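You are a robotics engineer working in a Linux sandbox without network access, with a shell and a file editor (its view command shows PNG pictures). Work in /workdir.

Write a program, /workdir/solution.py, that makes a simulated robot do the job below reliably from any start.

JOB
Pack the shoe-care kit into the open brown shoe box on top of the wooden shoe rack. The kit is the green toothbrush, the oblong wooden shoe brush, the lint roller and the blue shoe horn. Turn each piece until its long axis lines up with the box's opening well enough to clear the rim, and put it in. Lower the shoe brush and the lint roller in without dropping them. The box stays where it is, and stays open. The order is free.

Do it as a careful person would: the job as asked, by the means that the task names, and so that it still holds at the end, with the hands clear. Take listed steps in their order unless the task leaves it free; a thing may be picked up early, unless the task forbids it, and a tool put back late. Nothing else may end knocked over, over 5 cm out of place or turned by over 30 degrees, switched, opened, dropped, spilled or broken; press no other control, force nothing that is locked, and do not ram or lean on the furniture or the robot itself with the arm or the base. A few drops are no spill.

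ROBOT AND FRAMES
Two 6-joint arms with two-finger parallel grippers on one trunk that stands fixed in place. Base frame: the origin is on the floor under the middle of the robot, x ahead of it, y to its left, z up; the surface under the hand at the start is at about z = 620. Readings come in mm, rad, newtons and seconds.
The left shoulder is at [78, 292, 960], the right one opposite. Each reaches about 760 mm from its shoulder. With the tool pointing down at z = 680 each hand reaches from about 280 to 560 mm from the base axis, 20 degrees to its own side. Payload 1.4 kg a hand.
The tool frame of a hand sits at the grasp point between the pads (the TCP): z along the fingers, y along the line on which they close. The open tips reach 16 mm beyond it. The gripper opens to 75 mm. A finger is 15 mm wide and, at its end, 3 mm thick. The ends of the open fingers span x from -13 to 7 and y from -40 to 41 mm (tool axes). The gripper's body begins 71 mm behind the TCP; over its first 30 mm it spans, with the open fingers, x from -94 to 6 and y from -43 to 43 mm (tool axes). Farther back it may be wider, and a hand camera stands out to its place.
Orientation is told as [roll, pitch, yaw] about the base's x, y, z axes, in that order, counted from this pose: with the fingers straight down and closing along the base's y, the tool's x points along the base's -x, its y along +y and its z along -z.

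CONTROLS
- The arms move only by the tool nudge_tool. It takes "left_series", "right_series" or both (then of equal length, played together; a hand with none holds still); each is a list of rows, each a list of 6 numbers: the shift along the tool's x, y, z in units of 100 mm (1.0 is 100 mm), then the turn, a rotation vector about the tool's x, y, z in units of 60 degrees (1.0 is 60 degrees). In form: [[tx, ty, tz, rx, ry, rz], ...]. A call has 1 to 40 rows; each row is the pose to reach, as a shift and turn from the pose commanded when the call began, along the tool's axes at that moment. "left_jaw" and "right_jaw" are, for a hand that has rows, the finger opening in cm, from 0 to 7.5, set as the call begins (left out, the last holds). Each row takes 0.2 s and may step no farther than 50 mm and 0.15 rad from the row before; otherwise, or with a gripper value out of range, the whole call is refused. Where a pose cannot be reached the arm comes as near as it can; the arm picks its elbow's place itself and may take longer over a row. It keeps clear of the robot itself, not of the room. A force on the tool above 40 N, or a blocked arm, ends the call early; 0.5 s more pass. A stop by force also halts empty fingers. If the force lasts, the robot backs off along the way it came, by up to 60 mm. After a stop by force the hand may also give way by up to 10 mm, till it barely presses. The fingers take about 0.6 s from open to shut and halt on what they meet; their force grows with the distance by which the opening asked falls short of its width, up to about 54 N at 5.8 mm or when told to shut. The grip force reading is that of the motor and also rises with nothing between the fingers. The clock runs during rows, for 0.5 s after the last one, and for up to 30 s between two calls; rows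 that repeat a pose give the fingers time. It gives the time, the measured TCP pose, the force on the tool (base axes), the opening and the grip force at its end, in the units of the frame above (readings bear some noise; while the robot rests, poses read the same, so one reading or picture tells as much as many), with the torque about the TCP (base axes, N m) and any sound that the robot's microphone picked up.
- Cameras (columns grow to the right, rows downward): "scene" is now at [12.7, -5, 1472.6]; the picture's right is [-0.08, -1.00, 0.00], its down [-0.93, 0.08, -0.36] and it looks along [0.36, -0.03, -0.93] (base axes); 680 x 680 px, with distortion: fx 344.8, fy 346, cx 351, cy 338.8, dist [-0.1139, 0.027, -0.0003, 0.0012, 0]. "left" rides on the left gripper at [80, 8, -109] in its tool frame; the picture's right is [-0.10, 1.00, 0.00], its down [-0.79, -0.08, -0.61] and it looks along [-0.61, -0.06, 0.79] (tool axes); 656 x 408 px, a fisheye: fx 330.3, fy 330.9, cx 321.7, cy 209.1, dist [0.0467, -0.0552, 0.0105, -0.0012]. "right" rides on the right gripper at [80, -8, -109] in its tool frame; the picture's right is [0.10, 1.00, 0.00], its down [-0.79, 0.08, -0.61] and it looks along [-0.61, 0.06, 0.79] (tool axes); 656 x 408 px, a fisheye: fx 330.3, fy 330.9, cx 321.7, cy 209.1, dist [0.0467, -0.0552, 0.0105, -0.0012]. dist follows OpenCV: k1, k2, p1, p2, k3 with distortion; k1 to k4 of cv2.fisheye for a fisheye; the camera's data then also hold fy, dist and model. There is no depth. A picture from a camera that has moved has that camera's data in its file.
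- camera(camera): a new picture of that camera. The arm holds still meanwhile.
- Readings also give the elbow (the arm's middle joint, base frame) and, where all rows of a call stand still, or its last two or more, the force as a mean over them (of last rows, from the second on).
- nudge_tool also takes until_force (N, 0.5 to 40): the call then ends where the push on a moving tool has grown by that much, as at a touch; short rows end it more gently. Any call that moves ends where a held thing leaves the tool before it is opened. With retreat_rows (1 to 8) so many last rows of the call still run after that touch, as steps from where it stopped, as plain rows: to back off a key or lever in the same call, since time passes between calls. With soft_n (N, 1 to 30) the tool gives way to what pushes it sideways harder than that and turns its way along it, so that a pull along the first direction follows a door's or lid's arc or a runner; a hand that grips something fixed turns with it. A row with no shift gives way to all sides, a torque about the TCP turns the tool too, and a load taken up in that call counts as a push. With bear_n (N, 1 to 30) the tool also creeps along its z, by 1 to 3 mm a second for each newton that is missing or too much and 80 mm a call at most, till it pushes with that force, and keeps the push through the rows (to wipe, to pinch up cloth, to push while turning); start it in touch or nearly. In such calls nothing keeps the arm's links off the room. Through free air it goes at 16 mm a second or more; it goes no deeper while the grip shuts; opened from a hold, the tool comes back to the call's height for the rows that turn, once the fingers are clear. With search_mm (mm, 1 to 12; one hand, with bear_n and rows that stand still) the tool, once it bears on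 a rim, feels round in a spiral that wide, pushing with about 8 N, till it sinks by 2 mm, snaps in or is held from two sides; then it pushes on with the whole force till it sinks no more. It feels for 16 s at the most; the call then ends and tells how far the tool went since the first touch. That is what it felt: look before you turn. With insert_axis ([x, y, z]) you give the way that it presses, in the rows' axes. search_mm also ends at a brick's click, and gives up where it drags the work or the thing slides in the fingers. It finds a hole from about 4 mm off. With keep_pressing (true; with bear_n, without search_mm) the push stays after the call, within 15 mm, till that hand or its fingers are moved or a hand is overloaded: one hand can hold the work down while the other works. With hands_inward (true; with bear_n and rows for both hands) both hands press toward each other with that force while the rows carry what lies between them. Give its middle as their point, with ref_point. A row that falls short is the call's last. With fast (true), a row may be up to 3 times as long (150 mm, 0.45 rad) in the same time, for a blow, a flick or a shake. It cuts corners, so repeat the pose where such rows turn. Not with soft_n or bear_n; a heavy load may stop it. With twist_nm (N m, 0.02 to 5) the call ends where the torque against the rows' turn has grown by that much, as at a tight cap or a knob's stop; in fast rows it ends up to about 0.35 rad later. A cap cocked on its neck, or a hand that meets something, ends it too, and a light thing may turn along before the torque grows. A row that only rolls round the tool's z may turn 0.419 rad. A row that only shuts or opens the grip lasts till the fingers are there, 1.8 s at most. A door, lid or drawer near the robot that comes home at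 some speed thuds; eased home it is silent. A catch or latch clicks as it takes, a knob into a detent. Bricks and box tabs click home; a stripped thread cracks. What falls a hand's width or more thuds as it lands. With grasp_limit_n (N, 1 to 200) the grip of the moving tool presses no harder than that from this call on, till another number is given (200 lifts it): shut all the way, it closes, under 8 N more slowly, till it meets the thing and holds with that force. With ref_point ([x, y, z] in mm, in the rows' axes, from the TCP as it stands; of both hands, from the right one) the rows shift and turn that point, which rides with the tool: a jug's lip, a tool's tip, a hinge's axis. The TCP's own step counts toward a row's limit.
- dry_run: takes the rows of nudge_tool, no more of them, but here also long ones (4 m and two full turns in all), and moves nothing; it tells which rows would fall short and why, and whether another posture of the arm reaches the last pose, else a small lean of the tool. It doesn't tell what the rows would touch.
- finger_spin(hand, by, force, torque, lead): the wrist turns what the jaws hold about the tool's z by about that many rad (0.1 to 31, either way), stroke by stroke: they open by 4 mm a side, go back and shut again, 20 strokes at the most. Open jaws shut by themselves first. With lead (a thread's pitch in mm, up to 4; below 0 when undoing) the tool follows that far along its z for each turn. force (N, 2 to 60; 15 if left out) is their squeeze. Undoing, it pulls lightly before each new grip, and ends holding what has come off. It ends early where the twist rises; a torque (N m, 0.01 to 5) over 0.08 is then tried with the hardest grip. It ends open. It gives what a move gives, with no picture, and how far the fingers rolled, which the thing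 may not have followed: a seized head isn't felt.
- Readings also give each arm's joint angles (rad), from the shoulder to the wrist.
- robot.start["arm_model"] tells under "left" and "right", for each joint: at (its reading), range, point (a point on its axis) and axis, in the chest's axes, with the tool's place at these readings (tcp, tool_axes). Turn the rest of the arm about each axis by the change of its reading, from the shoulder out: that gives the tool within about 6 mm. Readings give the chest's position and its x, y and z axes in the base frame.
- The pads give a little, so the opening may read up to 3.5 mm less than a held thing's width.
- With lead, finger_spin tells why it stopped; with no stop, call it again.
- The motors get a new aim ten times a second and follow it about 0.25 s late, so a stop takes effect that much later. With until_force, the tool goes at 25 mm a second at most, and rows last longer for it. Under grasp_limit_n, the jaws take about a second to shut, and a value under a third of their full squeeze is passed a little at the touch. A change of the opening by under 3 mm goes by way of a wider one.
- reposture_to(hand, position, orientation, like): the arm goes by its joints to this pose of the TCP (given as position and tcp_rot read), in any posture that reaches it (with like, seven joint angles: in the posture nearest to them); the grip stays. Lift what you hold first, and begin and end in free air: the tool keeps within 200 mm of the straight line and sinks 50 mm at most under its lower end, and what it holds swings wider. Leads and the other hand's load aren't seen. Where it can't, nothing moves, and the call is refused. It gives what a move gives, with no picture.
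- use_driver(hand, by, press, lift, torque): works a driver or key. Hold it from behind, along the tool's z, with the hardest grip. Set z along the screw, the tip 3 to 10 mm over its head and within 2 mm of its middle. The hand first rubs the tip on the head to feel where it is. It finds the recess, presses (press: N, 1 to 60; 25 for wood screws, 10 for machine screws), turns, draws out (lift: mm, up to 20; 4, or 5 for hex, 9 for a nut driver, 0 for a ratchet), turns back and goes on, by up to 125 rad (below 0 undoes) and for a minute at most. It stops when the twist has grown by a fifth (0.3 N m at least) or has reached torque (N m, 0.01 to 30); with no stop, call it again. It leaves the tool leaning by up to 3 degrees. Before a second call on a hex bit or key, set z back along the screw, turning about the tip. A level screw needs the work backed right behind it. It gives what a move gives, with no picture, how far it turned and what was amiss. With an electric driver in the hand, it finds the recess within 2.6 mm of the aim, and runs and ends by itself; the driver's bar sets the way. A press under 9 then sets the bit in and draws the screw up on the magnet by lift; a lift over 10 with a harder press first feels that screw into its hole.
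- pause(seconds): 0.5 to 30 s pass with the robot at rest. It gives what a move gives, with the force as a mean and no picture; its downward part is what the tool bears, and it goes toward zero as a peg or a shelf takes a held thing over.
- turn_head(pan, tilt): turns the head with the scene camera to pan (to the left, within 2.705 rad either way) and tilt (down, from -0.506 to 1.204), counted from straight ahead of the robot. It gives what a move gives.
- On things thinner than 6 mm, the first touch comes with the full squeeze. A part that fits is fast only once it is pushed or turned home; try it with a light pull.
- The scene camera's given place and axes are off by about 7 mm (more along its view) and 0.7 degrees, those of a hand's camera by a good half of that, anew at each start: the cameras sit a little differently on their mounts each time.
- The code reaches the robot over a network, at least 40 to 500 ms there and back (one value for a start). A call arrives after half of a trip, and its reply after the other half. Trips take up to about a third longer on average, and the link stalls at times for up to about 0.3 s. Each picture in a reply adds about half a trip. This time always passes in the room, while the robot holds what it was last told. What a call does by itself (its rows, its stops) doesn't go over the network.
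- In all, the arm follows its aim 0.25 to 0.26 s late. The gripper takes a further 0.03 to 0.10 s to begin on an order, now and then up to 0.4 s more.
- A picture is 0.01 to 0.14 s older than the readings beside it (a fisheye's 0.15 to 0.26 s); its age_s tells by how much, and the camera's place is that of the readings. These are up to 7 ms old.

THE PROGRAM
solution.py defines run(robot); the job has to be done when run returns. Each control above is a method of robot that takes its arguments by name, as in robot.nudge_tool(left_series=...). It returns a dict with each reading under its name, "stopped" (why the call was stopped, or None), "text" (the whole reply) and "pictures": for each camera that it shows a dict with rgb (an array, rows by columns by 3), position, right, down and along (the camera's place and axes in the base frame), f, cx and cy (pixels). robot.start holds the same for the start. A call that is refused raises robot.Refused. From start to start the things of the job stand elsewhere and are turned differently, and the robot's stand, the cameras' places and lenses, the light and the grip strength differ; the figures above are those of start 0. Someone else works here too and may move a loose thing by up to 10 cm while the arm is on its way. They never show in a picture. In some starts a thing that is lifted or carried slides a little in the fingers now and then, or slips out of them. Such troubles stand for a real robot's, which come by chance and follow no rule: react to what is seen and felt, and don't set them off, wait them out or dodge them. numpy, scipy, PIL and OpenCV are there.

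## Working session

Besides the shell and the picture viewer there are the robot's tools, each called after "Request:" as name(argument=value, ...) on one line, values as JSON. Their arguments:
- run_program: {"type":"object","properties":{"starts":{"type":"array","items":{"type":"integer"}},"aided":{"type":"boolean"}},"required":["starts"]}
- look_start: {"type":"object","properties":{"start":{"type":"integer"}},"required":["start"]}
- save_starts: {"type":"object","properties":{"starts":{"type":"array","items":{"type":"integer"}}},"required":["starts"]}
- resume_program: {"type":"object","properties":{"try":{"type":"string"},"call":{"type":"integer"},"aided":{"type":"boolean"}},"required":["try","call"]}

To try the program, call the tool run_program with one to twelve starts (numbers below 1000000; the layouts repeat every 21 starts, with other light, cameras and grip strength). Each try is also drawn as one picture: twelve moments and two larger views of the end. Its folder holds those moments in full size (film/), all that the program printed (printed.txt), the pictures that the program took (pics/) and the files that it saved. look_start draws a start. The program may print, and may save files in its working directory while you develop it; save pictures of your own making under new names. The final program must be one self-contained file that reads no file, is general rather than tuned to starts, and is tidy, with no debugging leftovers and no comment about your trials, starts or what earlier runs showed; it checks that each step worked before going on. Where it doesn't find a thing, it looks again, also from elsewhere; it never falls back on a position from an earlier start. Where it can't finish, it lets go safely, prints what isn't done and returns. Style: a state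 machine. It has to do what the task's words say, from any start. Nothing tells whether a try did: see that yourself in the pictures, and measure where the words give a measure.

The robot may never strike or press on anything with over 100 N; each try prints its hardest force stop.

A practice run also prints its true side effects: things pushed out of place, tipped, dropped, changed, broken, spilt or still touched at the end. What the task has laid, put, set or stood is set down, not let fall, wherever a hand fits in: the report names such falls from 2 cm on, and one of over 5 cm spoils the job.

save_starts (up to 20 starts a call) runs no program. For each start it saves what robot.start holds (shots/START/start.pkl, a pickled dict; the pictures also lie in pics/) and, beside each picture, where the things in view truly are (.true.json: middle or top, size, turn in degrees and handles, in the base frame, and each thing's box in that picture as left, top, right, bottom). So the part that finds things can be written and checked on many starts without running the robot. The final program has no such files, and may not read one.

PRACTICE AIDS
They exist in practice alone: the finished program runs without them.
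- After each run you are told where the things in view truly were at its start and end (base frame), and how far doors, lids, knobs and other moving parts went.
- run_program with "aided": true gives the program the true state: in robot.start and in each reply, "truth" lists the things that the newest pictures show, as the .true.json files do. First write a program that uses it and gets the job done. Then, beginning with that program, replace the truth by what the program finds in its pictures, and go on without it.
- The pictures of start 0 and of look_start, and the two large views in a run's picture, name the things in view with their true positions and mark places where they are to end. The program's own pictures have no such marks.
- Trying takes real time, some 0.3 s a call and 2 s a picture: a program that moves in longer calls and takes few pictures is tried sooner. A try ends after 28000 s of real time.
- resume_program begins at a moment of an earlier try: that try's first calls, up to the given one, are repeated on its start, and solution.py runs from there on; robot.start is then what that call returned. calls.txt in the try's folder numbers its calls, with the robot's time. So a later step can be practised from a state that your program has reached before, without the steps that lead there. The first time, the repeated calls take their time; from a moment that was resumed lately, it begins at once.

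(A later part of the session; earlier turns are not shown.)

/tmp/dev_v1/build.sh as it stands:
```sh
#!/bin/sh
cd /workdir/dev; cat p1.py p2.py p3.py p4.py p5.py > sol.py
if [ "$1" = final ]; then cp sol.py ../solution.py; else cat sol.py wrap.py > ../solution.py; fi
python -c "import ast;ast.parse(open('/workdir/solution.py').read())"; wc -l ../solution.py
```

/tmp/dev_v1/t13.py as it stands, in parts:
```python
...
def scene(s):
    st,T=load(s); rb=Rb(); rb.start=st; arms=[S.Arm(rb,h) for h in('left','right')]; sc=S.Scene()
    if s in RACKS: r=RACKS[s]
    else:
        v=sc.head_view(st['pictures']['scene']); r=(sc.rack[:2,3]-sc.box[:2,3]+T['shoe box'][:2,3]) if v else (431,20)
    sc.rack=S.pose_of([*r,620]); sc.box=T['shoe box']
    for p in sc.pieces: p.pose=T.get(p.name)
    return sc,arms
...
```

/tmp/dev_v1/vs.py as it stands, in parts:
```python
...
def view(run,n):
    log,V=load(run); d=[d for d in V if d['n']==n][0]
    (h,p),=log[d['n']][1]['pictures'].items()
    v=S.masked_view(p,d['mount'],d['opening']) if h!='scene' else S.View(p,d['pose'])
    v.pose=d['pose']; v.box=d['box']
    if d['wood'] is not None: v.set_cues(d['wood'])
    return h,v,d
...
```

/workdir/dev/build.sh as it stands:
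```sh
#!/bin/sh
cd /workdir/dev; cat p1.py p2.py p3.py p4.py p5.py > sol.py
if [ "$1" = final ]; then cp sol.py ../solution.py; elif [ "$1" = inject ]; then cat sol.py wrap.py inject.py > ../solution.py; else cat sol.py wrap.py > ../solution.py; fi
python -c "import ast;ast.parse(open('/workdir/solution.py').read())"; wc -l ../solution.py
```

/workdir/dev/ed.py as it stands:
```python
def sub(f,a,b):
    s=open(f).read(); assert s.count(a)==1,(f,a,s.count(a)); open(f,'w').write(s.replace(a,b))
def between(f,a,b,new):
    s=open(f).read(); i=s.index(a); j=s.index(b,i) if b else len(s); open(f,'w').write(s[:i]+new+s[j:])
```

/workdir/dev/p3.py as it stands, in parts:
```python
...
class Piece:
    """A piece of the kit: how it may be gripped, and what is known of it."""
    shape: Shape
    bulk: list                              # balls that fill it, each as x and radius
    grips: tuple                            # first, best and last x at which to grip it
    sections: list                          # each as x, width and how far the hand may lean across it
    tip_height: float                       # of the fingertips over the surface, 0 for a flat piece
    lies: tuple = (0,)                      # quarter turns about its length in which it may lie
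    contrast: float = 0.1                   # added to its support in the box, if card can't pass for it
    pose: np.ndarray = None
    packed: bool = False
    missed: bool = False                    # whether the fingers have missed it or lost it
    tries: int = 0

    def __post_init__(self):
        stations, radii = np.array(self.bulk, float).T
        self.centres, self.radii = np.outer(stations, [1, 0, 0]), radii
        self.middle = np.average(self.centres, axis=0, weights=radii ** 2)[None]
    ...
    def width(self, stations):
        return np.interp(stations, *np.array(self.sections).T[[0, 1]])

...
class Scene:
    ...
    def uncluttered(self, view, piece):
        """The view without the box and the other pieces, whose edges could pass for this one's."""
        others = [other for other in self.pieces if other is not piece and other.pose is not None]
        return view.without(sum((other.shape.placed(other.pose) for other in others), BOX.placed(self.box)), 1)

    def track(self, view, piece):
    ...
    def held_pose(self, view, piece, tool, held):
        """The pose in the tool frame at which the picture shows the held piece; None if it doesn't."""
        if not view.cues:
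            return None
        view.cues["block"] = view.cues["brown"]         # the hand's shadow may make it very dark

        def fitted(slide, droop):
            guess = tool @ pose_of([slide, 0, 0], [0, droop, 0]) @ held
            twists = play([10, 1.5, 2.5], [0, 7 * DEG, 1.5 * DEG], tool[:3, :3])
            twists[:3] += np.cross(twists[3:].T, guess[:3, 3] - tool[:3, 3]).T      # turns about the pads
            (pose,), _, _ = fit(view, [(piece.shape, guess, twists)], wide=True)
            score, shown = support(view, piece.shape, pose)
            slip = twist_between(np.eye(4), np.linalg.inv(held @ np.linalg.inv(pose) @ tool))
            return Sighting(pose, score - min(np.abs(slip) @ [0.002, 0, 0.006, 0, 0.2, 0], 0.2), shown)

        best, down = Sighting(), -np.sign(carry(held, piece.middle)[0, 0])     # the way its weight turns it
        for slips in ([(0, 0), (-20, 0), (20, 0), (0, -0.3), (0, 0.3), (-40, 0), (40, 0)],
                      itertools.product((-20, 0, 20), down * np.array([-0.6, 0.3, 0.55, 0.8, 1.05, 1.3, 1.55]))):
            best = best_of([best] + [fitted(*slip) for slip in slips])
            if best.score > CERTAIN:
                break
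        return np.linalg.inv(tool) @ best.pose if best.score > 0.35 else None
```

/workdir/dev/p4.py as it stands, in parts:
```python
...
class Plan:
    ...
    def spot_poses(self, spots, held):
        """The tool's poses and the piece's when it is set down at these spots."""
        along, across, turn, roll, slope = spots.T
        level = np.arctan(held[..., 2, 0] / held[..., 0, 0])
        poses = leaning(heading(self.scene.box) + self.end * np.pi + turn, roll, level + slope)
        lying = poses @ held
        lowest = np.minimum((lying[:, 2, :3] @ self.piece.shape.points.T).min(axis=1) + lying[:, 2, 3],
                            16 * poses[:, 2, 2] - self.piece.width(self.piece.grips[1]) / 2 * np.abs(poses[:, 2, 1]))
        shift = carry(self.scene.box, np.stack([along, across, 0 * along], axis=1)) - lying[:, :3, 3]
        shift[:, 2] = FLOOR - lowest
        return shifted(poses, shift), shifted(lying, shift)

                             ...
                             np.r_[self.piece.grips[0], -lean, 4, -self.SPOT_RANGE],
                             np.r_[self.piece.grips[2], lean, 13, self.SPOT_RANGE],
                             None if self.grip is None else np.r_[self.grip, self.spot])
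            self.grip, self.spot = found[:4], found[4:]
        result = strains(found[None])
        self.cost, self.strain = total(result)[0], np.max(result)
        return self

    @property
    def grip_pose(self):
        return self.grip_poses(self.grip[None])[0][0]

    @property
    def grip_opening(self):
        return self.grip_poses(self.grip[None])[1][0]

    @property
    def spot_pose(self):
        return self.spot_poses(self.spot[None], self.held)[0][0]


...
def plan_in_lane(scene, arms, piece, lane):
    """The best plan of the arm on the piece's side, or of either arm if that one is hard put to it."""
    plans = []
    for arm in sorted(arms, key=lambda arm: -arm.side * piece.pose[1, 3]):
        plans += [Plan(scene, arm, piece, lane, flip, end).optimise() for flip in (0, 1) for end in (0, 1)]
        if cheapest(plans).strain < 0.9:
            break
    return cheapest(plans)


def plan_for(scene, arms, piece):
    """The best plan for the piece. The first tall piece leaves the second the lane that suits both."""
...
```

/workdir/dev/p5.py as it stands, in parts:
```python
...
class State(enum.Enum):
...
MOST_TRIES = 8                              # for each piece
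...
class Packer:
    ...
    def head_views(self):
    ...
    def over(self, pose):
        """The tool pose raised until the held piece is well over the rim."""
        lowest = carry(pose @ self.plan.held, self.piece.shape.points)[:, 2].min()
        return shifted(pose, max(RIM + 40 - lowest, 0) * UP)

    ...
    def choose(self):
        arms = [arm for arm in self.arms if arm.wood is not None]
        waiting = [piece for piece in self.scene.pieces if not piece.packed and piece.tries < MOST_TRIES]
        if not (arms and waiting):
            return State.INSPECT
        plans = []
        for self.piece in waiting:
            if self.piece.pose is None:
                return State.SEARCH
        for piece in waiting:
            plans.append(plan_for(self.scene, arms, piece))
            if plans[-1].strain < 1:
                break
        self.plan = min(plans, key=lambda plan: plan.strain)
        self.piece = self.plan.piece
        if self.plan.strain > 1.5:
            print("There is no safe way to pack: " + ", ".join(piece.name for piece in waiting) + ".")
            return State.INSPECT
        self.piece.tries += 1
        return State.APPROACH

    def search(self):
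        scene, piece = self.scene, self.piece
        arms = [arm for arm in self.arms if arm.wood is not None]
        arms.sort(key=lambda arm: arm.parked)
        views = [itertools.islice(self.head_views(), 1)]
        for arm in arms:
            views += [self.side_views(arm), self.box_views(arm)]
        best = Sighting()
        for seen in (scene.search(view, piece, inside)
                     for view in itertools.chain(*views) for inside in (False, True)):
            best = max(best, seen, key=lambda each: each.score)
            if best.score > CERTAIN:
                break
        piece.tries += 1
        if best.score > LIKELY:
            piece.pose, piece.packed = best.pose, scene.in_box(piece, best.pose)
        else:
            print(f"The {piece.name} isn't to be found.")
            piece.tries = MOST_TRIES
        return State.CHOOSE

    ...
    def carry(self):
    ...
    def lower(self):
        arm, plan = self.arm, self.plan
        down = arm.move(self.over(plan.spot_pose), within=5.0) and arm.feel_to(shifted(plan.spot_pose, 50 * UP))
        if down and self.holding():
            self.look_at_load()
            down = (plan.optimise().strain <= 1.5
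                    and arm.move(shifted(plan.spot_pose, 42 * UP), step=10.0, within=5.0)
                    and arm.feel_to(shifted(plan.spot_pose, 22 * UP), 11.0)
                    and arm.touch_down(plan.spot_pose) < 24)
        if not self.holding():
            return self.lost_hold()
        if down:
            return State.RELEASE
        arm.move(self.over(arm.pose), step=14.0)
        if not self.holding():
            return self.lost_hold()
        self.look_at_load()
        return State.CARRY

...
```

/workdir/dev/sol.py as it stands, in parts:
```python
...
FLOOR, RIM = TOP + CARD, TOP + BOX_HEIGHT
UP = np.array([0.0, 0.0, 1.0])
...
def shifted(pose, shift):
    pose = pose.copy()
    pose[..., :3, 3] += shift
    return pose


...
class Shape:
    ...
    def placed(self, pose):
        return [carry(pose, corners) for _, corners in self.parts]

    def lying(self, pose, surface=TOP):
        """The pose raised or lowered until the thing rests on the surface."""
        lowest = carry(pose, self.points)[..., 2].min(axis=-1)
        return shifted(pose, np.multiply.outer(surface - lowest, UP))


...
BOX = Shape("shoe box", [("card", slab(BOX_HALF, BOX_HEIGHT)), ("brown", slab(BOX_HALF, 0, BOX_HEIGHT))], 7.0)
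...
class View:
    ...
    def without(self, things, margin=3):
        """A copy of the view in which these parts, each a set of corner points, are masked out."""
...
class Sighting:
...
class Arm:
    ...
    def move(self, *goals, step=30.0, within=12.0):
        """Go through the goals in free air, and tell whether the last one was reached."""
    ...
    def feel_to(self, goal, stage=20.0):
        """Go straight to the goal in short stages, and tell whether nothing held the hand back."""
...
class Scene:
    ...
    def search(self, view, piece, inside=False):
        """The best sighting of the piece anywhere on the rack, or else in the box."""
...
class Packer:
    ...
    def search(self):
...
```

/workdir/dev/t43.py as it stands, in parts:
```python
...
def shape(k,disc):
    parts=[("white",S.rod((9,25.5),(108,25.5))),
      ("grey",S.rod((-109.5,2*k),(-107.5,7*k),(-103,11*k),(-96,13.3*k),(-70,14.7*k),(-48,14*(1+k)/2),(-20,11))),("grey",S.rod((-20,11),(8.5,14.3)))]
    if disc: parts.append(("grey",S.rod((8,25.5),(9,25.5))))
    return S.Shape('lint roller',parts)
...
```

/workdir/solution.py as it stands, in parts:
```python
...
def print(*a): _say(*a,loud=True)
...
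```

```bash
cd /workdir; grep -v "learn" runs/017_start34/trace.txt | cut -c1-170 | sed -n '/APPROACH shoe horn/,/CARRY/p' | head -30; grep -B12 -A4 "jaw 0 -> 0.0" runs/013_start36/trace.txt | grep -v "learn\|view" | cut -c1-170 | tail -14
```

```text
[11 t94] APPROACH shoe horn r lane 0 strain 1.00 grip [-23.   9. -18.   6.] spot [ 33. -16.   6.  -2.   3.]
[12 t98]   jaw 75 -> 74.8
[13 t100]   move r 1 [440 -93 792  11 -17   5] ok err [ 3.2 -3.1  0.8] sag [-3.9  1.4 -1.8] w 74.8
[14 t100]   view r sure rack 0.77/0.32 box 0.76/0.55 [428  59 620   2] truth [426.0, 55.0, 678.0] 3.0 tilt 0
[14 t100]   track shoe horn True [478 -79 628   6] 0.92/0.75 truth [477.0, -83.0, 628.0] 7.0 tilt 0
[14 t100] DESCEND shoe horn r lane 0 strain 0.99 grip [-28.   9. -17.   7.] spot [ 36. -12.  10.  -1.   2.]
[15 t102]   jaw 58 -> 57.8
[16 t102]   move r 1 [433 -93 792  11 -16   5] ok err [ 0.6 -0.  -1.1] sag [-4.5  1.4 -0.7] w 57.8
[22 t110]   feel [433 -93 683  11 -16   5] ok err [-1.3  0.6  0.9] w 57.8
[23 t110]   view r sure rack 0.76/0.15 box 0.82/0.33 [428  60 620   3] truth [426.0, 55.0, 678.0] 3.0 tilt 0
[23 t110]   track shoe horn True [478 -78 628   7] 0.83/1.00 truth [477.0, -83.0, 628.0] 7.0 tilt 0
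[24 t111]   move r 1 [434 -91 678  11 -16   5] ok err [1.2 0.5 3.2] sag [-5.7  0.8 -3.9] w 57.8
[27 t114]   feel [443 -86 650  11 -16   5] ok err [-1.5 -2.7 -2. ] w 57.8
[28 t114]   view r sure rack 0.71/0.12 box 0.78/0.16 [428  61 620   3] truth [426.0, 55.0, 678.0] 3.0 tilt 0
[28 t114]   track shoe horn True [479 -78 628   6] 0.60/0.98 truth [477.0, -83.0, 628.0] 7.0 tilt 0
[31 t118]   feel [446 -84 620  11 -16   5] TOUCH err [-4.2 -4.5 22.6] w 57.7
[31 t118]   touch [446 -84 640  11 -16   5] height 2.6 err [-4.2 -4.5  2.6] press 8.6 w 57.7
[31 t118] GRIP 
[32 t120]   jaw 0 -> 45.6
[32 t120] LIFT 
[33 t123]   move r 1 [ 432 -101  794   11  -16    5] ok err [-3.9 -0.3 -2.8] sag [-1.9  1.1 -1. ] w 45.6
[34 t123]   view r sure rack 0.67/0.32 box 0.54/0.52 [428  60 620   2] truth [426.0, 55.0, 678.0] 3.0 tilt 0
[34 t123]   held shoe horn  change [-3.4  0.5  7.8] [ 0.  -0.1 -1.3] 0.88/0.84 [464 -92 774   8] truth [461.0, -97.0, 774.0] 9.0 tilt 2
[34 t123] CARRY 
[104 t152]   feel [ 507 -230  682   -5  -14   96] ok err [7.2 1.9 3.5] w 37.6
[105 t152]   track toothbrush True [ 519 -212  628   97] 0.83/0.98 truth [515.0, -222.0, 628.0] 97.0 tilt 0
[106 t154]   move r 1 [ 509 -229  677   -5  -14   96] ok err [2.6 0.1 0.7] sag [-2.9 -0.  -4.7] w 37.6
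[109 t157]   feel [ 516 -231  648   -5  -14   96] ok err [0.8 0.9 2.3] w 37.6
[110 t157]   track toothbrush True [ 519 -212  628   97] 0.88/0.81 truth [515.0, -222.0, 628.0] 97.0 tilt 0
[114 t162]   feel [ 518 -233  618   -5  -14   96] TOUCH err [ 0.6  2.  24.6] w 37.8
[114 t162]   touch [ 518 -233  638   -5  -14   96] height 4.6 err [0.6 2.  4.6] press 10.9 w 37.8
[114 t162] GRIP 
[115 t164]   jaw 0 -> 0.0
[115 t164] BACK_OFF 
[116 t165]   jaw 27 -> 27.1
[117 t167]   move r 1 [ 523 -226  663   -5  -15   96] ok err [-0.1  0.2 -0.5] sag [-2.8 -0.2 -4.2] w 27.1
[118 t170]   move r 1 [ 523 -226  802   -5  -14   96] ok err [-1.8  0.3 -0.3] sag [-1.  -0.5 -3.9] w 27.1
```

```bash
cd /workdir/dev && ./build.sh final && python - <<'EOF'
import ast,re,collections
src=open('/workdir/solution.py').read(); t=ast.parse(src)
words=collections.Counter(re.findall(r'[A-Za-z_]\w*',re.sub(r'#.*|"""[\s\S]*?"""','',src)))
for n in ast.walk(t):
    names=[]
    if isinstance(n,(ast.FunctionDef,ast.ClassDef)): names=[n.name]+([a.arg for a in n.args.args] if isinstance(n,ast.FunctionDef) else [])
    elif isinstance(n,ast.Name) and isinstance(n.ctx,ast.Store): names=[n.id]
    elif isinstance(n,ast.Attribute) and isinstance(n.ctx,ast.Store): names=[n.attr]
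    for k in names:
        if words[k]<2: print('once',k,n.lineno)
for f in ast.walk(t):
    if isinstance(f,ast.FunctionDef):
        st={n.id for n in ast.walk(f) if isinstance(n,ast.Name) and isinstance(n.ctx,ast.Store)}|{a.arg for a in f.args.args}
        ld={n.id for n in ast.walk(f) if isinstance(n,ast.Name) and isinstance(n.ctx,ast.Load)}
        if st-ld-{'_','self'}: print('unused in',f.name,st-ld-{'_','self'})
print([(i+1,len(l)) for i,l in enumerate(src.split('\n')) if len(l)>110])
EOF
```

```text
1625 ../solution.py
once survey 1424
once choose 1445
once approach 1487
once descend 1497
once lift 1527
once release 1576
once confirm 1579
once put_back 1589
once back_off 1600
once inspect 1613
[(934, 111), (992, 113), (1158, 117), (1559, 112)]
```

```bash
cd /workdir/dev && cat > t44.py <<'EOF'
import glob,re,sys,numpy as np
for f in sorted(sum((glob.glob('/workdir/runs/%s_*/trace.txt'%r) for r in sys.argv[1:]),[])):
    last=None; since=[]; plan=''
    for l in open(f):
        m=re.match(r'\[\d+ t\d+\] ([A-Z_]+) ?(.*)',l)
        if m: since.append(m[1]); plan=m[2] or plan
        if 'touch' in l: since.append('('+re.search(r'height.*press \S+',l)[0]+')')
        m=re.search(r'view .* truth \[(.*?)\]',l)
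        if m:
            p=np.array(m[1].split(','),float)
            if last is not None and np.linalg.norm(p-last)>2.5: print(f.split('/')[-2],l.split()[0],(p-last)[:2],' '.join(since),plan)
            last=p; since=[]
EOF
python t44.py 010 011 012 014 | cut -c1-230
```

```text
010_start0 [82 [-2.  3.] (height 3.6 err [-3.6 -1.9  3.6] press -3.4) RELEASE CONFIRM toothbrush r lane 0 strain 0.16 grip [-31.   1.   1.  13.] spot [-32. -45.  10.  -8.   0.]
010_start1 [40 [ 0. -3.] (height 1.9 err [0.6 0.9 1.9] press 8.9) RELEASE CONFIRM shoe horn r lane 0 strain 0.23 grip [-29.   0.  -1.  13.] spot [-33.  32. -16.   5.   0.]
010_start3 [85 [-3.  1.] (height 5.8 err [6.6 2.8 5.8] press 12.7) RELEASE CONFIRM toothbrush r lane 0 strain 0.18 grip [-28.   8. -13.  11.] spot [ 34. -43. -10. -13.   0.]
010_start3 [118 [3. 0.] (height 2.2 err [2.  0.3 2.2] press 17.2) RELEASE CONFIRM lint roller l lane -1 strain 0.21 grip [-25. -28.  -7.  11.] spot [ 10. -33.   2.   8.  -0.]
010_start4 [73 [1. 4.] (height 4.0 err [-1.7 -0.2  4. ] press 10.8) RELEASE CONFIRM toothbrush r lane 0 strain 0.20 grip [-34.  -1.  -8.  12.] spot [-33.  39.  -2.  -8.   0.]
010_start5 [41 [-2.  5.] (height 1.3 err [-1.8  0.8  1.3] press -4.7) RELEASE CONFIRM shoe horn r lane 0 strain 0.23 grip [-30.  -1.  -2.  12.] spot [38. 31. 16. -3. -1.]
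011_start10 [40 [3. 1.] (height 4.0 err [1.1 1.5 4. ] press 7.8) RELEASE CONFIRM shoe horn r lane 0 strain 0.32 grip [-27.   2.   5.  13.] spot [-39.  14.  24.  -5.   0.]
011_start12 [43 [ 2. -2.] (height 5.1 err [1.3 2.3 5.1] press -10.6) RELEASE CONFIRM shoe horn r lane 0 strain 0.25 grip [-20.   5.  -1.  11.] spot [  9.  32. -11.  17.  -0.]
011_start14 [40 [-2. -5.] (height 4.2 err [-1.8 -0.5  4.2] press -4.6) RELEASE CONFIRM shoe horn r lane 0 strain 0.24 grip [-27.   1.  -3.  13.] spot [ 26. -31. -18.   5.   0.]
011_start14 [71 [1. 3.] (height 5.0 err [-0.4 -0.2  5. ] press 16.0) RELEASE CONFIRM toothbrush r lane 0 strain 0.26 grip [-36.  -9. -16.  11.] spot [-40.  29. -23.  -5.   0.]
011_start15 [40 [-2. -4.] (height 3.8 err [-2.9 -2.   3.8] press -5.1) RELEASE CONFIRM shoe horn r lane 0 strain 0.23 grip [-30.   0.  -4.  12.] spot [ 29. -33. -17.   6.   0.]
011_start16 [41 [-3.  0.] (height 7.1 err [-0.1  1.6  7.1] press -9.8) RELEASE CONFIRM shoe horn r lane 0 strain 0.23 grip [-11.  -0. -20.  12.] spot [ 15. -35.  -5. -13.  -0.]
011_start17 [41 [-2. -3.] (height 2.9 err [-1.   0.5  2.9] press 9.9) RELEASE CONFIRM shoe horn r lane 0 strain 0.22 grip [-32.   0.  -1.  12.] spot [ 13. -34. -14.   5.   0.]
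011_start17 [71 [3. 2.] (height 1.6 err [-2.4 -3.   1.6] press 8.6) RELEASE CONFIRM toothbrush r lane 0 strain 0.17 grip [-31.   0.   1.  12.] spot [-23.  44. -12.   5.   0.]
011_start6 [44 [-3.  0.] (height 4.0 err [-2.  -0.2  4. ] press -6.8) RELEASE CONFIRM shoe horn r lane 0 strain 0.22 grip [-29.   0.   0.  12.] spot [-37. -33.  16.  -7.  -0.]
011_start9 [40 [-1. -3.] (height 3.5 err [-3.3 -1.   3.5] press -7.3) RELEASE CONFIRM shoe horn r lane 0 strain 0.22 grip [-30.  -0.  -3.  13.] spot [-36.  35. -16.   7.  -0.]
012_start10 [59 [3. 2.] (height 1.9 err [3.5 1.7 1.9] press 8.1) RELEASE CONFIRM shoe horn r lane 0 strain 0.32 grip [-25.   2.   5.  12.] spot [-40.  13.  24.  -6.   1.]
012_start10 [108 [-3. -1.] (height 4.0 err [5.4 3.4 4. ] press 10.1) RELEASE CONFIRM toothbrush r lane 0 strain 0.19 grip [-26.  -0.  -5.  13.] spot [-35. -46.  11. -13.  -0.]
012_start18 [62 [ 6. -1.] (height 1.4 err [3.  1.9 1.4] press 7.3) RELEASE CONFIRM shoe horn r lane 0 strain 0.24 grip [-32.   7.  -4.  13.] spot [-17.  31. -15.   5.   0.]
012_start19 [60 [ 1. -3.] (height 3.9 err [3.  3.4 3.9] press 9.1) RELEASE CONFIRM shoe horn r lane 0 strain 0.26 grip [-28.  -0.  -3.  13.] spot [13. 30.  1. 12. -0.]
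012_start25 [72 [3. 3.] (height 2.0 err [-2.  -2.1  2. ] press 8.2) RELEASE CONFIRM shoe horn r lane 0 strain 0.23 grip [-30.  -0.   1.  13.] spot [-18.  33. -22.   4.   0.]
012_start28 [59 [2. 4.] (height 3.7 err [0.8 1.3 3.7] press 9.3) RELEASE CONFIRM shoe horn r lane 0 strain 0.23 grip [-28.   0.   1.  12.] spot [ -7.  32. -15.   4.   0.]
012_start31 [61 [3. 2.] (height 2.9 err [0.8 0.4 2.9] press 9.1) RELEASE CONFIRM shoe horn r lane 0 strain 0.31 grip [-28.   2.   5.  12.] spot [-41.  13.  24.  -6.   0.]
014_start1001 [62 [-1.  6.] (height 3.5 err [3.  2.  3.5] press 9.6) RELEASE CONFIRM shoe horn r lane 0 strain 0.23 grip [-26.  -0.  -3.  13.] spot [33. 32. 14. -6.  0.]
014_start250006 [62 [ 0. -4.] (height 3.5 err [2.4 3.2 3.5] press 9.9) RELEASE CONFIRM shoe horn r lane 0 strain 0.23 grip [-29.  -0.  -0.  13.] spot [-33.  33. -18.   5.   0.]
014_start250006 [111 [-2.  2.] (height 3.8 err [0.4 0.4 3.8] press 9.9) RELEASE CONFIRM toothbrush r lane 0 strain 0.19 grip [-32.  -0.  -1.  12.] spot [ 19. -40.  -1. -10.   0.]
014_start850010 [60 [ 0. -4.] (height 2.6 err [1.6 1.6 2.6] press 8.8) RELEASE CONFIRM shoe horn r lane 0 strain 0.27 grip [-30.   0.  -2.  12.] spot [-22. -27.   0.   8.   0.]
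014_start999911 [60 [3. 2.] (height 3.1 err [ 0.5 -0.2  3.1] press 9.1) RELEASE CONFIRM shoe horn r lane 0 strain 0.23 grip [-31.  -0.   0.  13.] spot [ -9.  33. -15.   5.   0.]
014_start999911 [109 [-2. -3.] (height 1.5 err [0.1 0.1 1.5] press 7.6) RELEASE CONFIRM toothbrush r lane 0 strain 0.17 grip [-27.   1.  -0.  12.] spot [ 14. -43. -12.   6.   0.]
```

```bash
cd /workdir/dev && cat > e5.py <<'EOF'
from ed import *
sub('p3.py','''        return view.without(sum((other.shape.placed(other.pose) for other in others), BOX.placed(self.box)), 1)
''','''        parts = [part for other in others for part in other.shape.placed(other.pose)]
        return view.without(parts + BOX.placed(self.box), 1)
''')
sub('p3.py','''        best, down = Sighting(), -np.sign(carry(held, piece.middle)[0, 0])     # the way its weight turns it
        for slips in ([(0, 0), (-20, 0), (20, 0), (0, -0.3), (0, 0.3), (-40, 0), (40, 0)],
                      itertools.product((-20, 0, 20), down * np.array([-0.6, 0.3, 0.55, 0.8, 1.05, 1.3, 1.55]))):
''','''        down = -np.sign(carry(held, piece.middle)[0, 0])        # the way in which its weight turns it
        small = [(0, 0), (-20, 0), (20, 0), (0, -0.3), (0, 0.3), (-40, 0), (40, 0)]
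        large = itertools.product((-20, 0, 20), down * np.array([-0.6, 0.3, 0.55, 0.8, 1.05, 1.3, 1.55]))
        best = Sighting()
        for slips in (small, large):
''')
sub('p3.py','''    contrast: float = 0.1                   # added to its support in the box, if card can't pass for it
''','''    contrast: float = 0.1                   # added to its support in the box; negative if it is card-coloured
''')
sub('p4.py','''        lowest = np.minimum((lying[:, 2, :3] @ self.piece.shape.points.T).min(axis=1) + lying[:, 2, 3],
                            16 * poses[:, 2, 2] - self.piece.width(self.piece.grips[1]) / 2 * np.abs(poses[:, 2, 1]))
''','''        underside = (lying[:, 2, :3] @ self.piece.shape.points.T).min(axis=1) + lying[:, 2, 3]
        fingertip = 16 * poses[:, 2, 2] - self.piece.width(self.piece.grips[1]) / 2 * np.abs(poses[:, 2, 1])
''')
sub('p4.py','shift[:, 2] = FLOOR - lowest','shift[:, 2] = FLOOR - np.minimum(underside, fingertip)')
sub('p5.py','''        down = arm.move(self.over(plan.spot_pose), within=5.0) and arm.feel_to(shifted(plan.spot_pose, 50 * UP))
''','''        down = (arm.move(self.over(plan.spot_pose), within=5.0)
                and arm.feel_to(shifted(plan.spot_pose, 50 * UP)))
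''')
sub('p5.py','''        plans = []
        for self.piece in waiting:
            if self.piece.pose is None:
                return State.SEARCH
        for piece in waiting:
''','''        self.piece = next((piece for piece in waiting if piece.pose is None), None)
        if self.piece is not None:
            return State.SEARCH
        plans = []
        for piece in waiting:
''')
sub('p5.py','''        arms = [arm for arm in self.arms if arm.wood is not None]
        waiting = [piece for piece in self.scene.pieces if not piece.packed and piece.tries < MOST_TRIES]
        if not (arms and waiting):''','''        waiting = [piece for piece in self.scene.pieces if not piece.packed and piece.tries < MOST_TRIES]
        if not (self.ready_arms and waiting):''')
sub('p5.py','plans.append(plan_for(self.scene, arms, piece))','plans.append(plan_for(self.scene, self.ready_arms, piece))')
sub('p5.py','''        arms = [arm for arm in self.arms if arm.wood is not None]
        arms.sort(key=lambda arm: arm.parked)
        views = [itertools.islice(self.head_views(), 1)]
        for arm in arms:
''','''        views = [itertools.islice(self.head_views(), 1)]
        for arm in sorted(self.ready_arms, key=lambda arm: arm.parked):
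''')
sub('p5.py','''    @property
    def load(self):''','''    @property
    def ready_arms(self):
        """The arms that have been calibrated against the rack and the box."""
        return [arm for arm in self.arms if arm.wood is not None]

    @property
    def load(self):''')
EOF
python e5.py && ./build.sh && awk 'length>110{print FILENAME, FNR, length}' p?.py
```

```text
1723 ../solution.py
```

Request:
run_program(starts=[2100,2101,2102,2103,2104,2105,2106,2107,2108,2109,2110,2111])

```text
start 2100: the program ran to its end; ended at 293 s after 222 calls; force stops 0; side effects: none; picture: runs/018_start2100/film.png
truly, at the start (base frame, mm): shoe brush middle [343.0, 274.0, 641.0], turned -89.0 degrees; shoe box middle [421.0, -67.0, 678.0], turned 178.0 degrees; lint roller middle [461.0, 230.0, 646.0], turned 60.0 degrees; shoe horn middle [487.0, -281.0, 628.0], turned -176.0 degrees; toothbrush middle [325.0, -344.0, 628.0], turned 107.0 degrees
truly, at the end (base frame, mm): shoe brush middle [373.0, -131.0, 645.0], turned 177.0 degrees; shoe box middle [420.0, -72.0, 678.0], turned 178.0 degrees; lint roller middle [410.0, -72.0, 650.0], turned -17.0 degrees; shoe horn middle [455.0, -6.0, 632.0], turned 86.0 degrees; toothbrush middle [390.0, -22.0, 632.0], turned 167.0 degrees
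truly, parts that move: right low cupboard door turns from 0 (shut) to 108 (open) degrees: 0 at the start, 0 to 0 on the way, 0 at the end
The kit is packed.
surv choo | horn desc back choo |brush OK |oller OK |brush OK | horn OK insp calls 222 t 292.5 real 468

start 2101: the program ran to its end; ended at 315 s after 209 calls; force stops 0; side effects: none; picture: runs/018_start2101/film.png
truly, at the start (base frame, mm): shoe brush middle [336.0, 303.0, 641.0], turned -99.0 degrees; shoe box middle [396.0, 19.0, 678.0], turned -169.0 degrees; lint roller middle [495.0, 317.0, 646.0], turned -99.0 degrees; shoe horn middle [404.0, -264.0, 628.0], turned -180.0 degrees; toothbrush middle [310.0, -254.0, 628.0], turned 54.0 degrees
truly, at the end (base frame, mm): shoe brush middle [359.0, -3.0, 652.0], turned 9.0 degrees; shoe box middle [396.0, 19.0, 678.0], turned -169.0 degrees; lint roller middle [402.0, 86.0, 650.0], turned 10.0 degrees; shoe horn middle [371.0, 41.0, 634.0], turned 80.0 degrees; toothbrush middle [429.0, -15.0, 632.0], turned 11.0 degrees; bunch of keys middle [342.0, 740.0, 803.0], turned -60.0 degrees
The kit is packed.
surv choo | horn OK |brush OK |oller OK |brush OK insp calls 209 t 314.8 real 407

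start 2102: the program ran to its end; ended at 318 s after 198 calls; force stops 0; side effects: none; picture: runs/018_start2102/film.png
truly, at the start (base frame, mm): shoe brush middle [341.0, 338.0, 641.0], turned -7.0 degrees; shoe box middle [430.0, 20.0, 678.0], turned -90.0 degrees; lint roller middle [463.0, 305.0, 646.0], turned -90.0 degrees; shoe horn middle [310.0, -281.0, 628.0], turned 18.0 degrees; toothbrush middle [517.0, -310.0, 628.0], turned 37.0 degrees
truly, at the end (base frame, mm): shoe brush middle [451.0, 63.0, 650.0], turned -91.0 degrees; shoe box middle [433.0, 22.0, 678.0], turned -90.0 degrees; lint roller middle [383.0, 11.0, 650.0], turned -96.0 degrees; shoe horn middle [414.0, 36.0, 633.0], turned 22.0 degrees; toothbrush middle [492.0, 64.0, 632.0], turned 81.0 degrees; bunch of keys middle [342.0, 740.0, 803.0], turned -60.0 degrees
The kit is packed.
surv choo | horn OK |brush OK |oller OK |brush OK insp calls 198 t 317.5 real 446

start 2103: the program ran to its end; ended at 346 s after 204 calls; force stops 0; side effects: none; picture: runs/018_start2103/film.png
truly, at the start (base frame, mm): shoe brush middle [344.0, 275.0, 641.0], turned 71.0 degrees; shoe box middle [430.0, 20.0, 678.0], turned -90.0 degrees; lint roller middle [555.0, 308.0, 646.0], turned -97.0 degrees; shoe horn middle [395.0, -233.0, 628.0], turned 180.0 degrees; toothbrush middle [506.0, -278.0, 628.0], turned -51.0 degrees
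truly, at the end (base frame, mm): shoe brush middle [423.0, 37.0, 645.0], turned -87.0 degrees; shoe box middle [430.0, 18.0, 678.0], turned -90.0 degrees; lint roller middle [488.0, 37.0, 650.0], turned 87.0 degrees; shoe horn middle [470.0, -17.0, 632.0], turned 9.0 degrees; toothbrush middle [386.0, 53.0, 632.0], turned 92.0 degrees; bunch of keys middle [342.0, 740.0, 803.0], turned -60.0 degrees
The kit is packed.
surv choo | horn OK |brush OK |oller OK |brush OK insp calls 204 t 344.9 real 491

start 2104: the program ran to its end; ended at 276 s after 203 calls; force stops 0; side effects: none; picture: runs/018_start2104/film.png
truly, at the start (base frame, mm): shoe brush middle [336.0, 311.0, 641.0], turned -61.0 degrees; shoe box middle [415.0, 28.0, 678.0], turned 166.0 degrees; lint roller middle [516.0, 322.0, 646.0], turned -129.0 degrees; shoe horn middle [339.0, -212.0, 628.0], turned -6.0 degrees; toothbrush middle [483.0, -222.0, 628.0], turned 14.0 degrees
truly, at the end (base frame, mm): shoe brush middle [436.0, -29.0, 648.0], turned -1.0 degrees; shoe box middle [415.0, 31.0, 678.0], turned 166.0 degrees; lint roller middle [431.0, 47.0, 650.0], turned 169.0 degrees; shoe horn middle [387.0, -3.0, 636.0], turned 90.0 degrees; toothbrush middle [390.0, 92.0, 632.0], turned 156.0 degrees; bunch of keys middle [342.0, 740.0, 803.0], turned -60.0 degrees
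The kit is packed.
surv choo | horn OK |brush OK |oller OK |brush OK insp calls 203 t 275.7 real 437

start 2105: the program ran to its end; ended at 264 s after 202 calls; force stops 0; side effects: none; picture: runs/018_start2105/film.png
truly, at the start (base frame, mm): shoe brush middle [351.0, 296.0, 641.0], turned 94.0 degrees; shoe box middle [432.0, -14.0, 678.0], turned -1.0 degrees; lint roller middle [463.0, 305.0, 646.0], turned -90.0 degrees; shoe horn middle [346.0, -254.0, 628.0], turned 16.0 degrees; toothbrush middle [489.0, -294.0, 628.0], turned -78.0 degrees
truly, at the end (base frame, mm): shoe brush middle [458.0, 41.0, 648.0], turned 165.0 degrees; shoe box middle [432.0, -11.0, 678.0], turned -1.0 degrees; lint roller middle [418.0, -32.0, 650.0], turned 177.0 degrees; shoe horn middle [406.0, 28.0, 636.0], turned 74.0 degrees; toothbrush middle [406.0, -62.0, 632.0], turned -166.0 degrees; bunch of keys middle [342.0, 740.0, 803.0], turned -60.0 degrees
The kit is packed.
surv choo | horn OK |brush OK |oller OK |brush OK insp calls 202 t 263.4 real 394

start 2106: the program ran to its end; ended at 282 s after 199 calls; force stops 0; side effects: none; picture: runs/018_start2106/film.png
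truly, at the start (base frame, mm): shoe brush middle [370.0, 328.0, 641.0], turned -82.0 degrees; shoe box middle [430.0, 20.0, 678.0], turned -90.0 degrees; lint roller middle [463.0, 305.0, 646.0], turned -90.0 degrees; shoe horn middle [324.0, -257.0, 628.0], turned -5.0 degrees; toothbrush middle [509.0, -284.0, 628.0], turned -131.0 degrees
truly, at the end (base frame, mm): shoe brush middle [416.0, 24.0, 647.0], turned 97.0 degrees; shoe box middle [428.0, 20.0, 678.0], turned -90.0 degrees; lint roller middle [491.0, 32.0, 650.0], turned 90.0 degrees; shoe horn middle [457.0, -15.0, 636.0], turned -168.0 degrees; toothbrush middle [382.0, 52.0, 632.0], turned -83.0 degrees; bunch of keys middle [342.0, 740.0, 803.0], turned -60.0 degrees
The kit is packed.
surv choo | horn OK |brush OK |oller OK |brush OK insp calls 199 t 281.5 real 438

start 2107: the program ran to its end; ended at 251 s after 202 calls; force stops 0; side effects: none; picture: runs/018_start2107/film.png
truly, at the start (base frame, mm): shoe brush middle [378.0, 318.0, 641.0], turned 120.0 degrees; shoe box middle [419.0, 48.0, 678.0], turned 169.0 degrees; lint roller middle [532.0, 311.0, 646.0], turned 116.0 degrees; shoe horn middle [395.0, -233.0, 628.0], turned -180.0 degrees; toothbrush middle [311.0, -222.0, 628.0], turned 71.0 degrees
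truly, at the end (base frame, mm): shoe brush middle [424.0, 62.0, 645.0], turned 160.0 degrees; shoe box middle [420.0, 47.0, 678.0], turned 169.0 degrees; lint roller middle [420.0, -18.0, 650.0], turned 171.0 degrees; shoe horn middle [425.0, 10.0, 636.0], turned -109.0 degrees; toothbrush middle [452.0, 97.0, 632.0], turned -14.0 degrees; bunch of keys middle [342.0, 740.0, 803.0], turned -60.0 degrees
The kit is packed.
surv choo | horn OK |brush OK |oller OK |brush OK insp calls 202 t 250.8 real 371

start 2108: the program ran to its end; ended at 322 s after 218 calls; force stops 0; side effects: none; picture: runs/018_start2108/film.png
truly, at the start (base frame, mm): shoe brush middle [335.0, 242.0, 641.0], turned 11.0 degrees; shoe box middle [411.0, 54.0, 678.0], turned 174.0 degrees; lint roller middle [546.0, 303.0, 646.0], turned -90.0 degrees; shoe horn middle [484.0, -256.0, 628.0], turned 173.0 degrees; toothbrush middle [329.0, -306.0, 628.0], turned 34.0 degrees
truly, at the end (base frame, mm): shoe brush middle [410.0, 85.0, 653.0], turned -17.0 degrees; shoe box middle [412.0, 50.0, 678.0], turned 174.0 degrees; lint roller middle [387.0, -14.0, 650.0], turned 174.0 degrees; shoe horn middle [380.0, 43.0, 632.0], turned 57.0 degrees; toothbrush middle [426.0, 93.0, 632.0], turned -10.0 degrees; bunch of keys middle [342.0, 740.0, 803.0], turned -60.0 degrees
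The kit is packed.
surv choo | horn OK |brush desc back choo |brush OK |oller OK |brush OK insp calls 218 t 321.6 real 453

start 2109: the program ran to its end; ended at 326 s after 200 calls; force stops 0; side effects: none; picture: runs/018_start2109/film.png
truly, at the start (base frame, mm): shoe brush middle [340.0, 278.0, 641.0], turned 27.0 degrees; shoe box middle [421.0, 23.0, 678.0], turned -174.0 degrees; lint roller middle [463.0, 305.0, 646.0], turned -90.0 degrees; shoe horn middle [311.0, -278.0, 628.0], turned -2.0 degrees; toothbrush middle [446.0, -297.0, 628.0], turned 79.0 degrees
truly, at the end (base frame, mm): shoe brush middle [379.0, -4.0, 651.0], turned 5.0 degrees; shoe box middle [421.0, 20.0, 678.0], turned -174.0 degrees; lint roller middle [444.0, 91.0, 650.0], turned 1.0 degrees; shoe horn middle [391.0, 51.0, 632.0], turned 83.0 degrees; toothbrush middle [441.0, -16.0, 632.0], turned 7.0 degrees; bunch of keys middle [342.0, 740.0, 803.0], turned -60.0 degrees
The kit is packed.
surv choo | horn OK |brush OK |oller OK |brush OK insp calls 200 t 325.4 real 451

start 2110: the program ran to its end; ended at 341 s after 278 calls; force stops 0; side effects: none; picture: runs/018_start2110/film.png
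truly, at the start (base frame, mm): shoe brush middle [407.0, 234.0, 641.0], turned 54.0 degrees; shoe box middle [480.0, -30.0, 678.0], turned -90.0 degrees; lint roller middle [513.0, 255.0, 646.0], turned -90.0 degrees; shoe horn middle [531.0, -326.0, 628.0], turned 172.0 degrees; toothbrush middle [470.0, -330.0, 628.0], turned -90.0 degrees
truly, at the end (base frame, mm): shoe brush middle [452.0, -71.0, 655.0], turned 73.0 degrees; shoe box middle [487.0, -30.0, 678.0], turned -90.0 degrees; lint roller middle [519.0, -37.0, 650.0], turned -80.0 degrees; shoe horn middle [470.0, -70.0, 632.0], turned -153.0 degrees; toothbrush middle [544.0, -17.0, 632.0], turned 109.0 degrees; bunch of keys middle [392.0, 690.0, 803.0], turned -60.0 degrees; right low cupboard door middle [231.0, 712.0, 640.0], turned to 0.0 degrees (shut 0.0, open 108.0)
truly, parts that move: right low cupboard door turns from 0 (shut) to 108 (open) degrees: 0 at the start, 0 to 0 on the way, 0 at the end
The kit is packed.
surv choo | horn OK |brush OK |oller desc grip lift carr lowe carr lowe carr lowe rele conf choo |brush desc back choo |brush desc back choo |brush OK insp calls 278 t 340.8 real 455

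start 2111: the program ran to its end; ended at 280 s after 222 calls; force stops 0; side effects: none; picture: runs/018_start2111/film.png
truly, at the start (base frame, mm): shoe brush middle [401.0, 323.0, 641.0], turned 105.0 degrees; shoe box middle [467.0, 33.0, 678.0], turned 173.0 degrees; lint roller middle [513.0, 305.0, 646.0], turned -90.0 degrees; shoe horn middle [353.0, -247.0, 628.0], turned -4.0 degrees; toothbrush middle [516.0, -177.0, 628.0], turned 180.0 degrees
truly, at the end (base frame, mm): shoe brush middle [452.0, 68.0, 653.0], turned 167.0 degrees; shoe box middle [469.0, 33.0, 678.0], turned 173.0 degrees; lint roller middle [487.0, -6.0, 657.0], turned -13.0 degrees; shoe horn middle [432.0, 30.0, 633.0], turned 56.0 degrees; toothbrush middle [461.0, 85.0, 632.0], turned 157.0 degrees; bunch of keys middle [392.0, 740.0, 803.0], turned -60.0 degrees
The kit is packed.
surv choo | horn OK |brush desc back choo |brush OK |oller OK |brush OK insp calls 222 t 279.6 real 386
```

```bash
cd /workdir && ls && ls runs | tail -30 && cat dev/build.sh && wc -l dev/p*.py solution.py
```

```text
dev
pics
runs
shots
solution.py
start0
014_start700009
014_start77704
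014_start850010
014_start999911
015_start30
015_start32
015_start34
015_start40
015_start41
015_start42
015_start43
015_start44
015_start45
015_start46
015_start47
015_start48
016_start34
017_start34
018_start2100
018_start2101
018_start2102
018_start2103
018_start2104
018_start2105
018_start2106
018_start2107
018_start2108
018_start2109
018_start2110
018_start2111
#!/bin/sh
cd /workdir/dev; cat p1.py p2.py p3.py p4.py p5.py > sol.py
if [ "$1" = final ]; then cp sol.py ../solution.py; elif [ "$1" = inject ]; then cat sol.py wrap.py inject.py > ../solution.py; else cat sol.py wrap.py > ../solution.py; fi
python -c "import ast;ast.parse(open('/workdir/solution.py').read())"; wc -l ../solution.py
   546 dev/p1.py
   232 dev/p2.py
   221 dev/p3.py
   286 dev/p4.py
   346 dev/p5.py
  1723 solution.py
  3354 total
```

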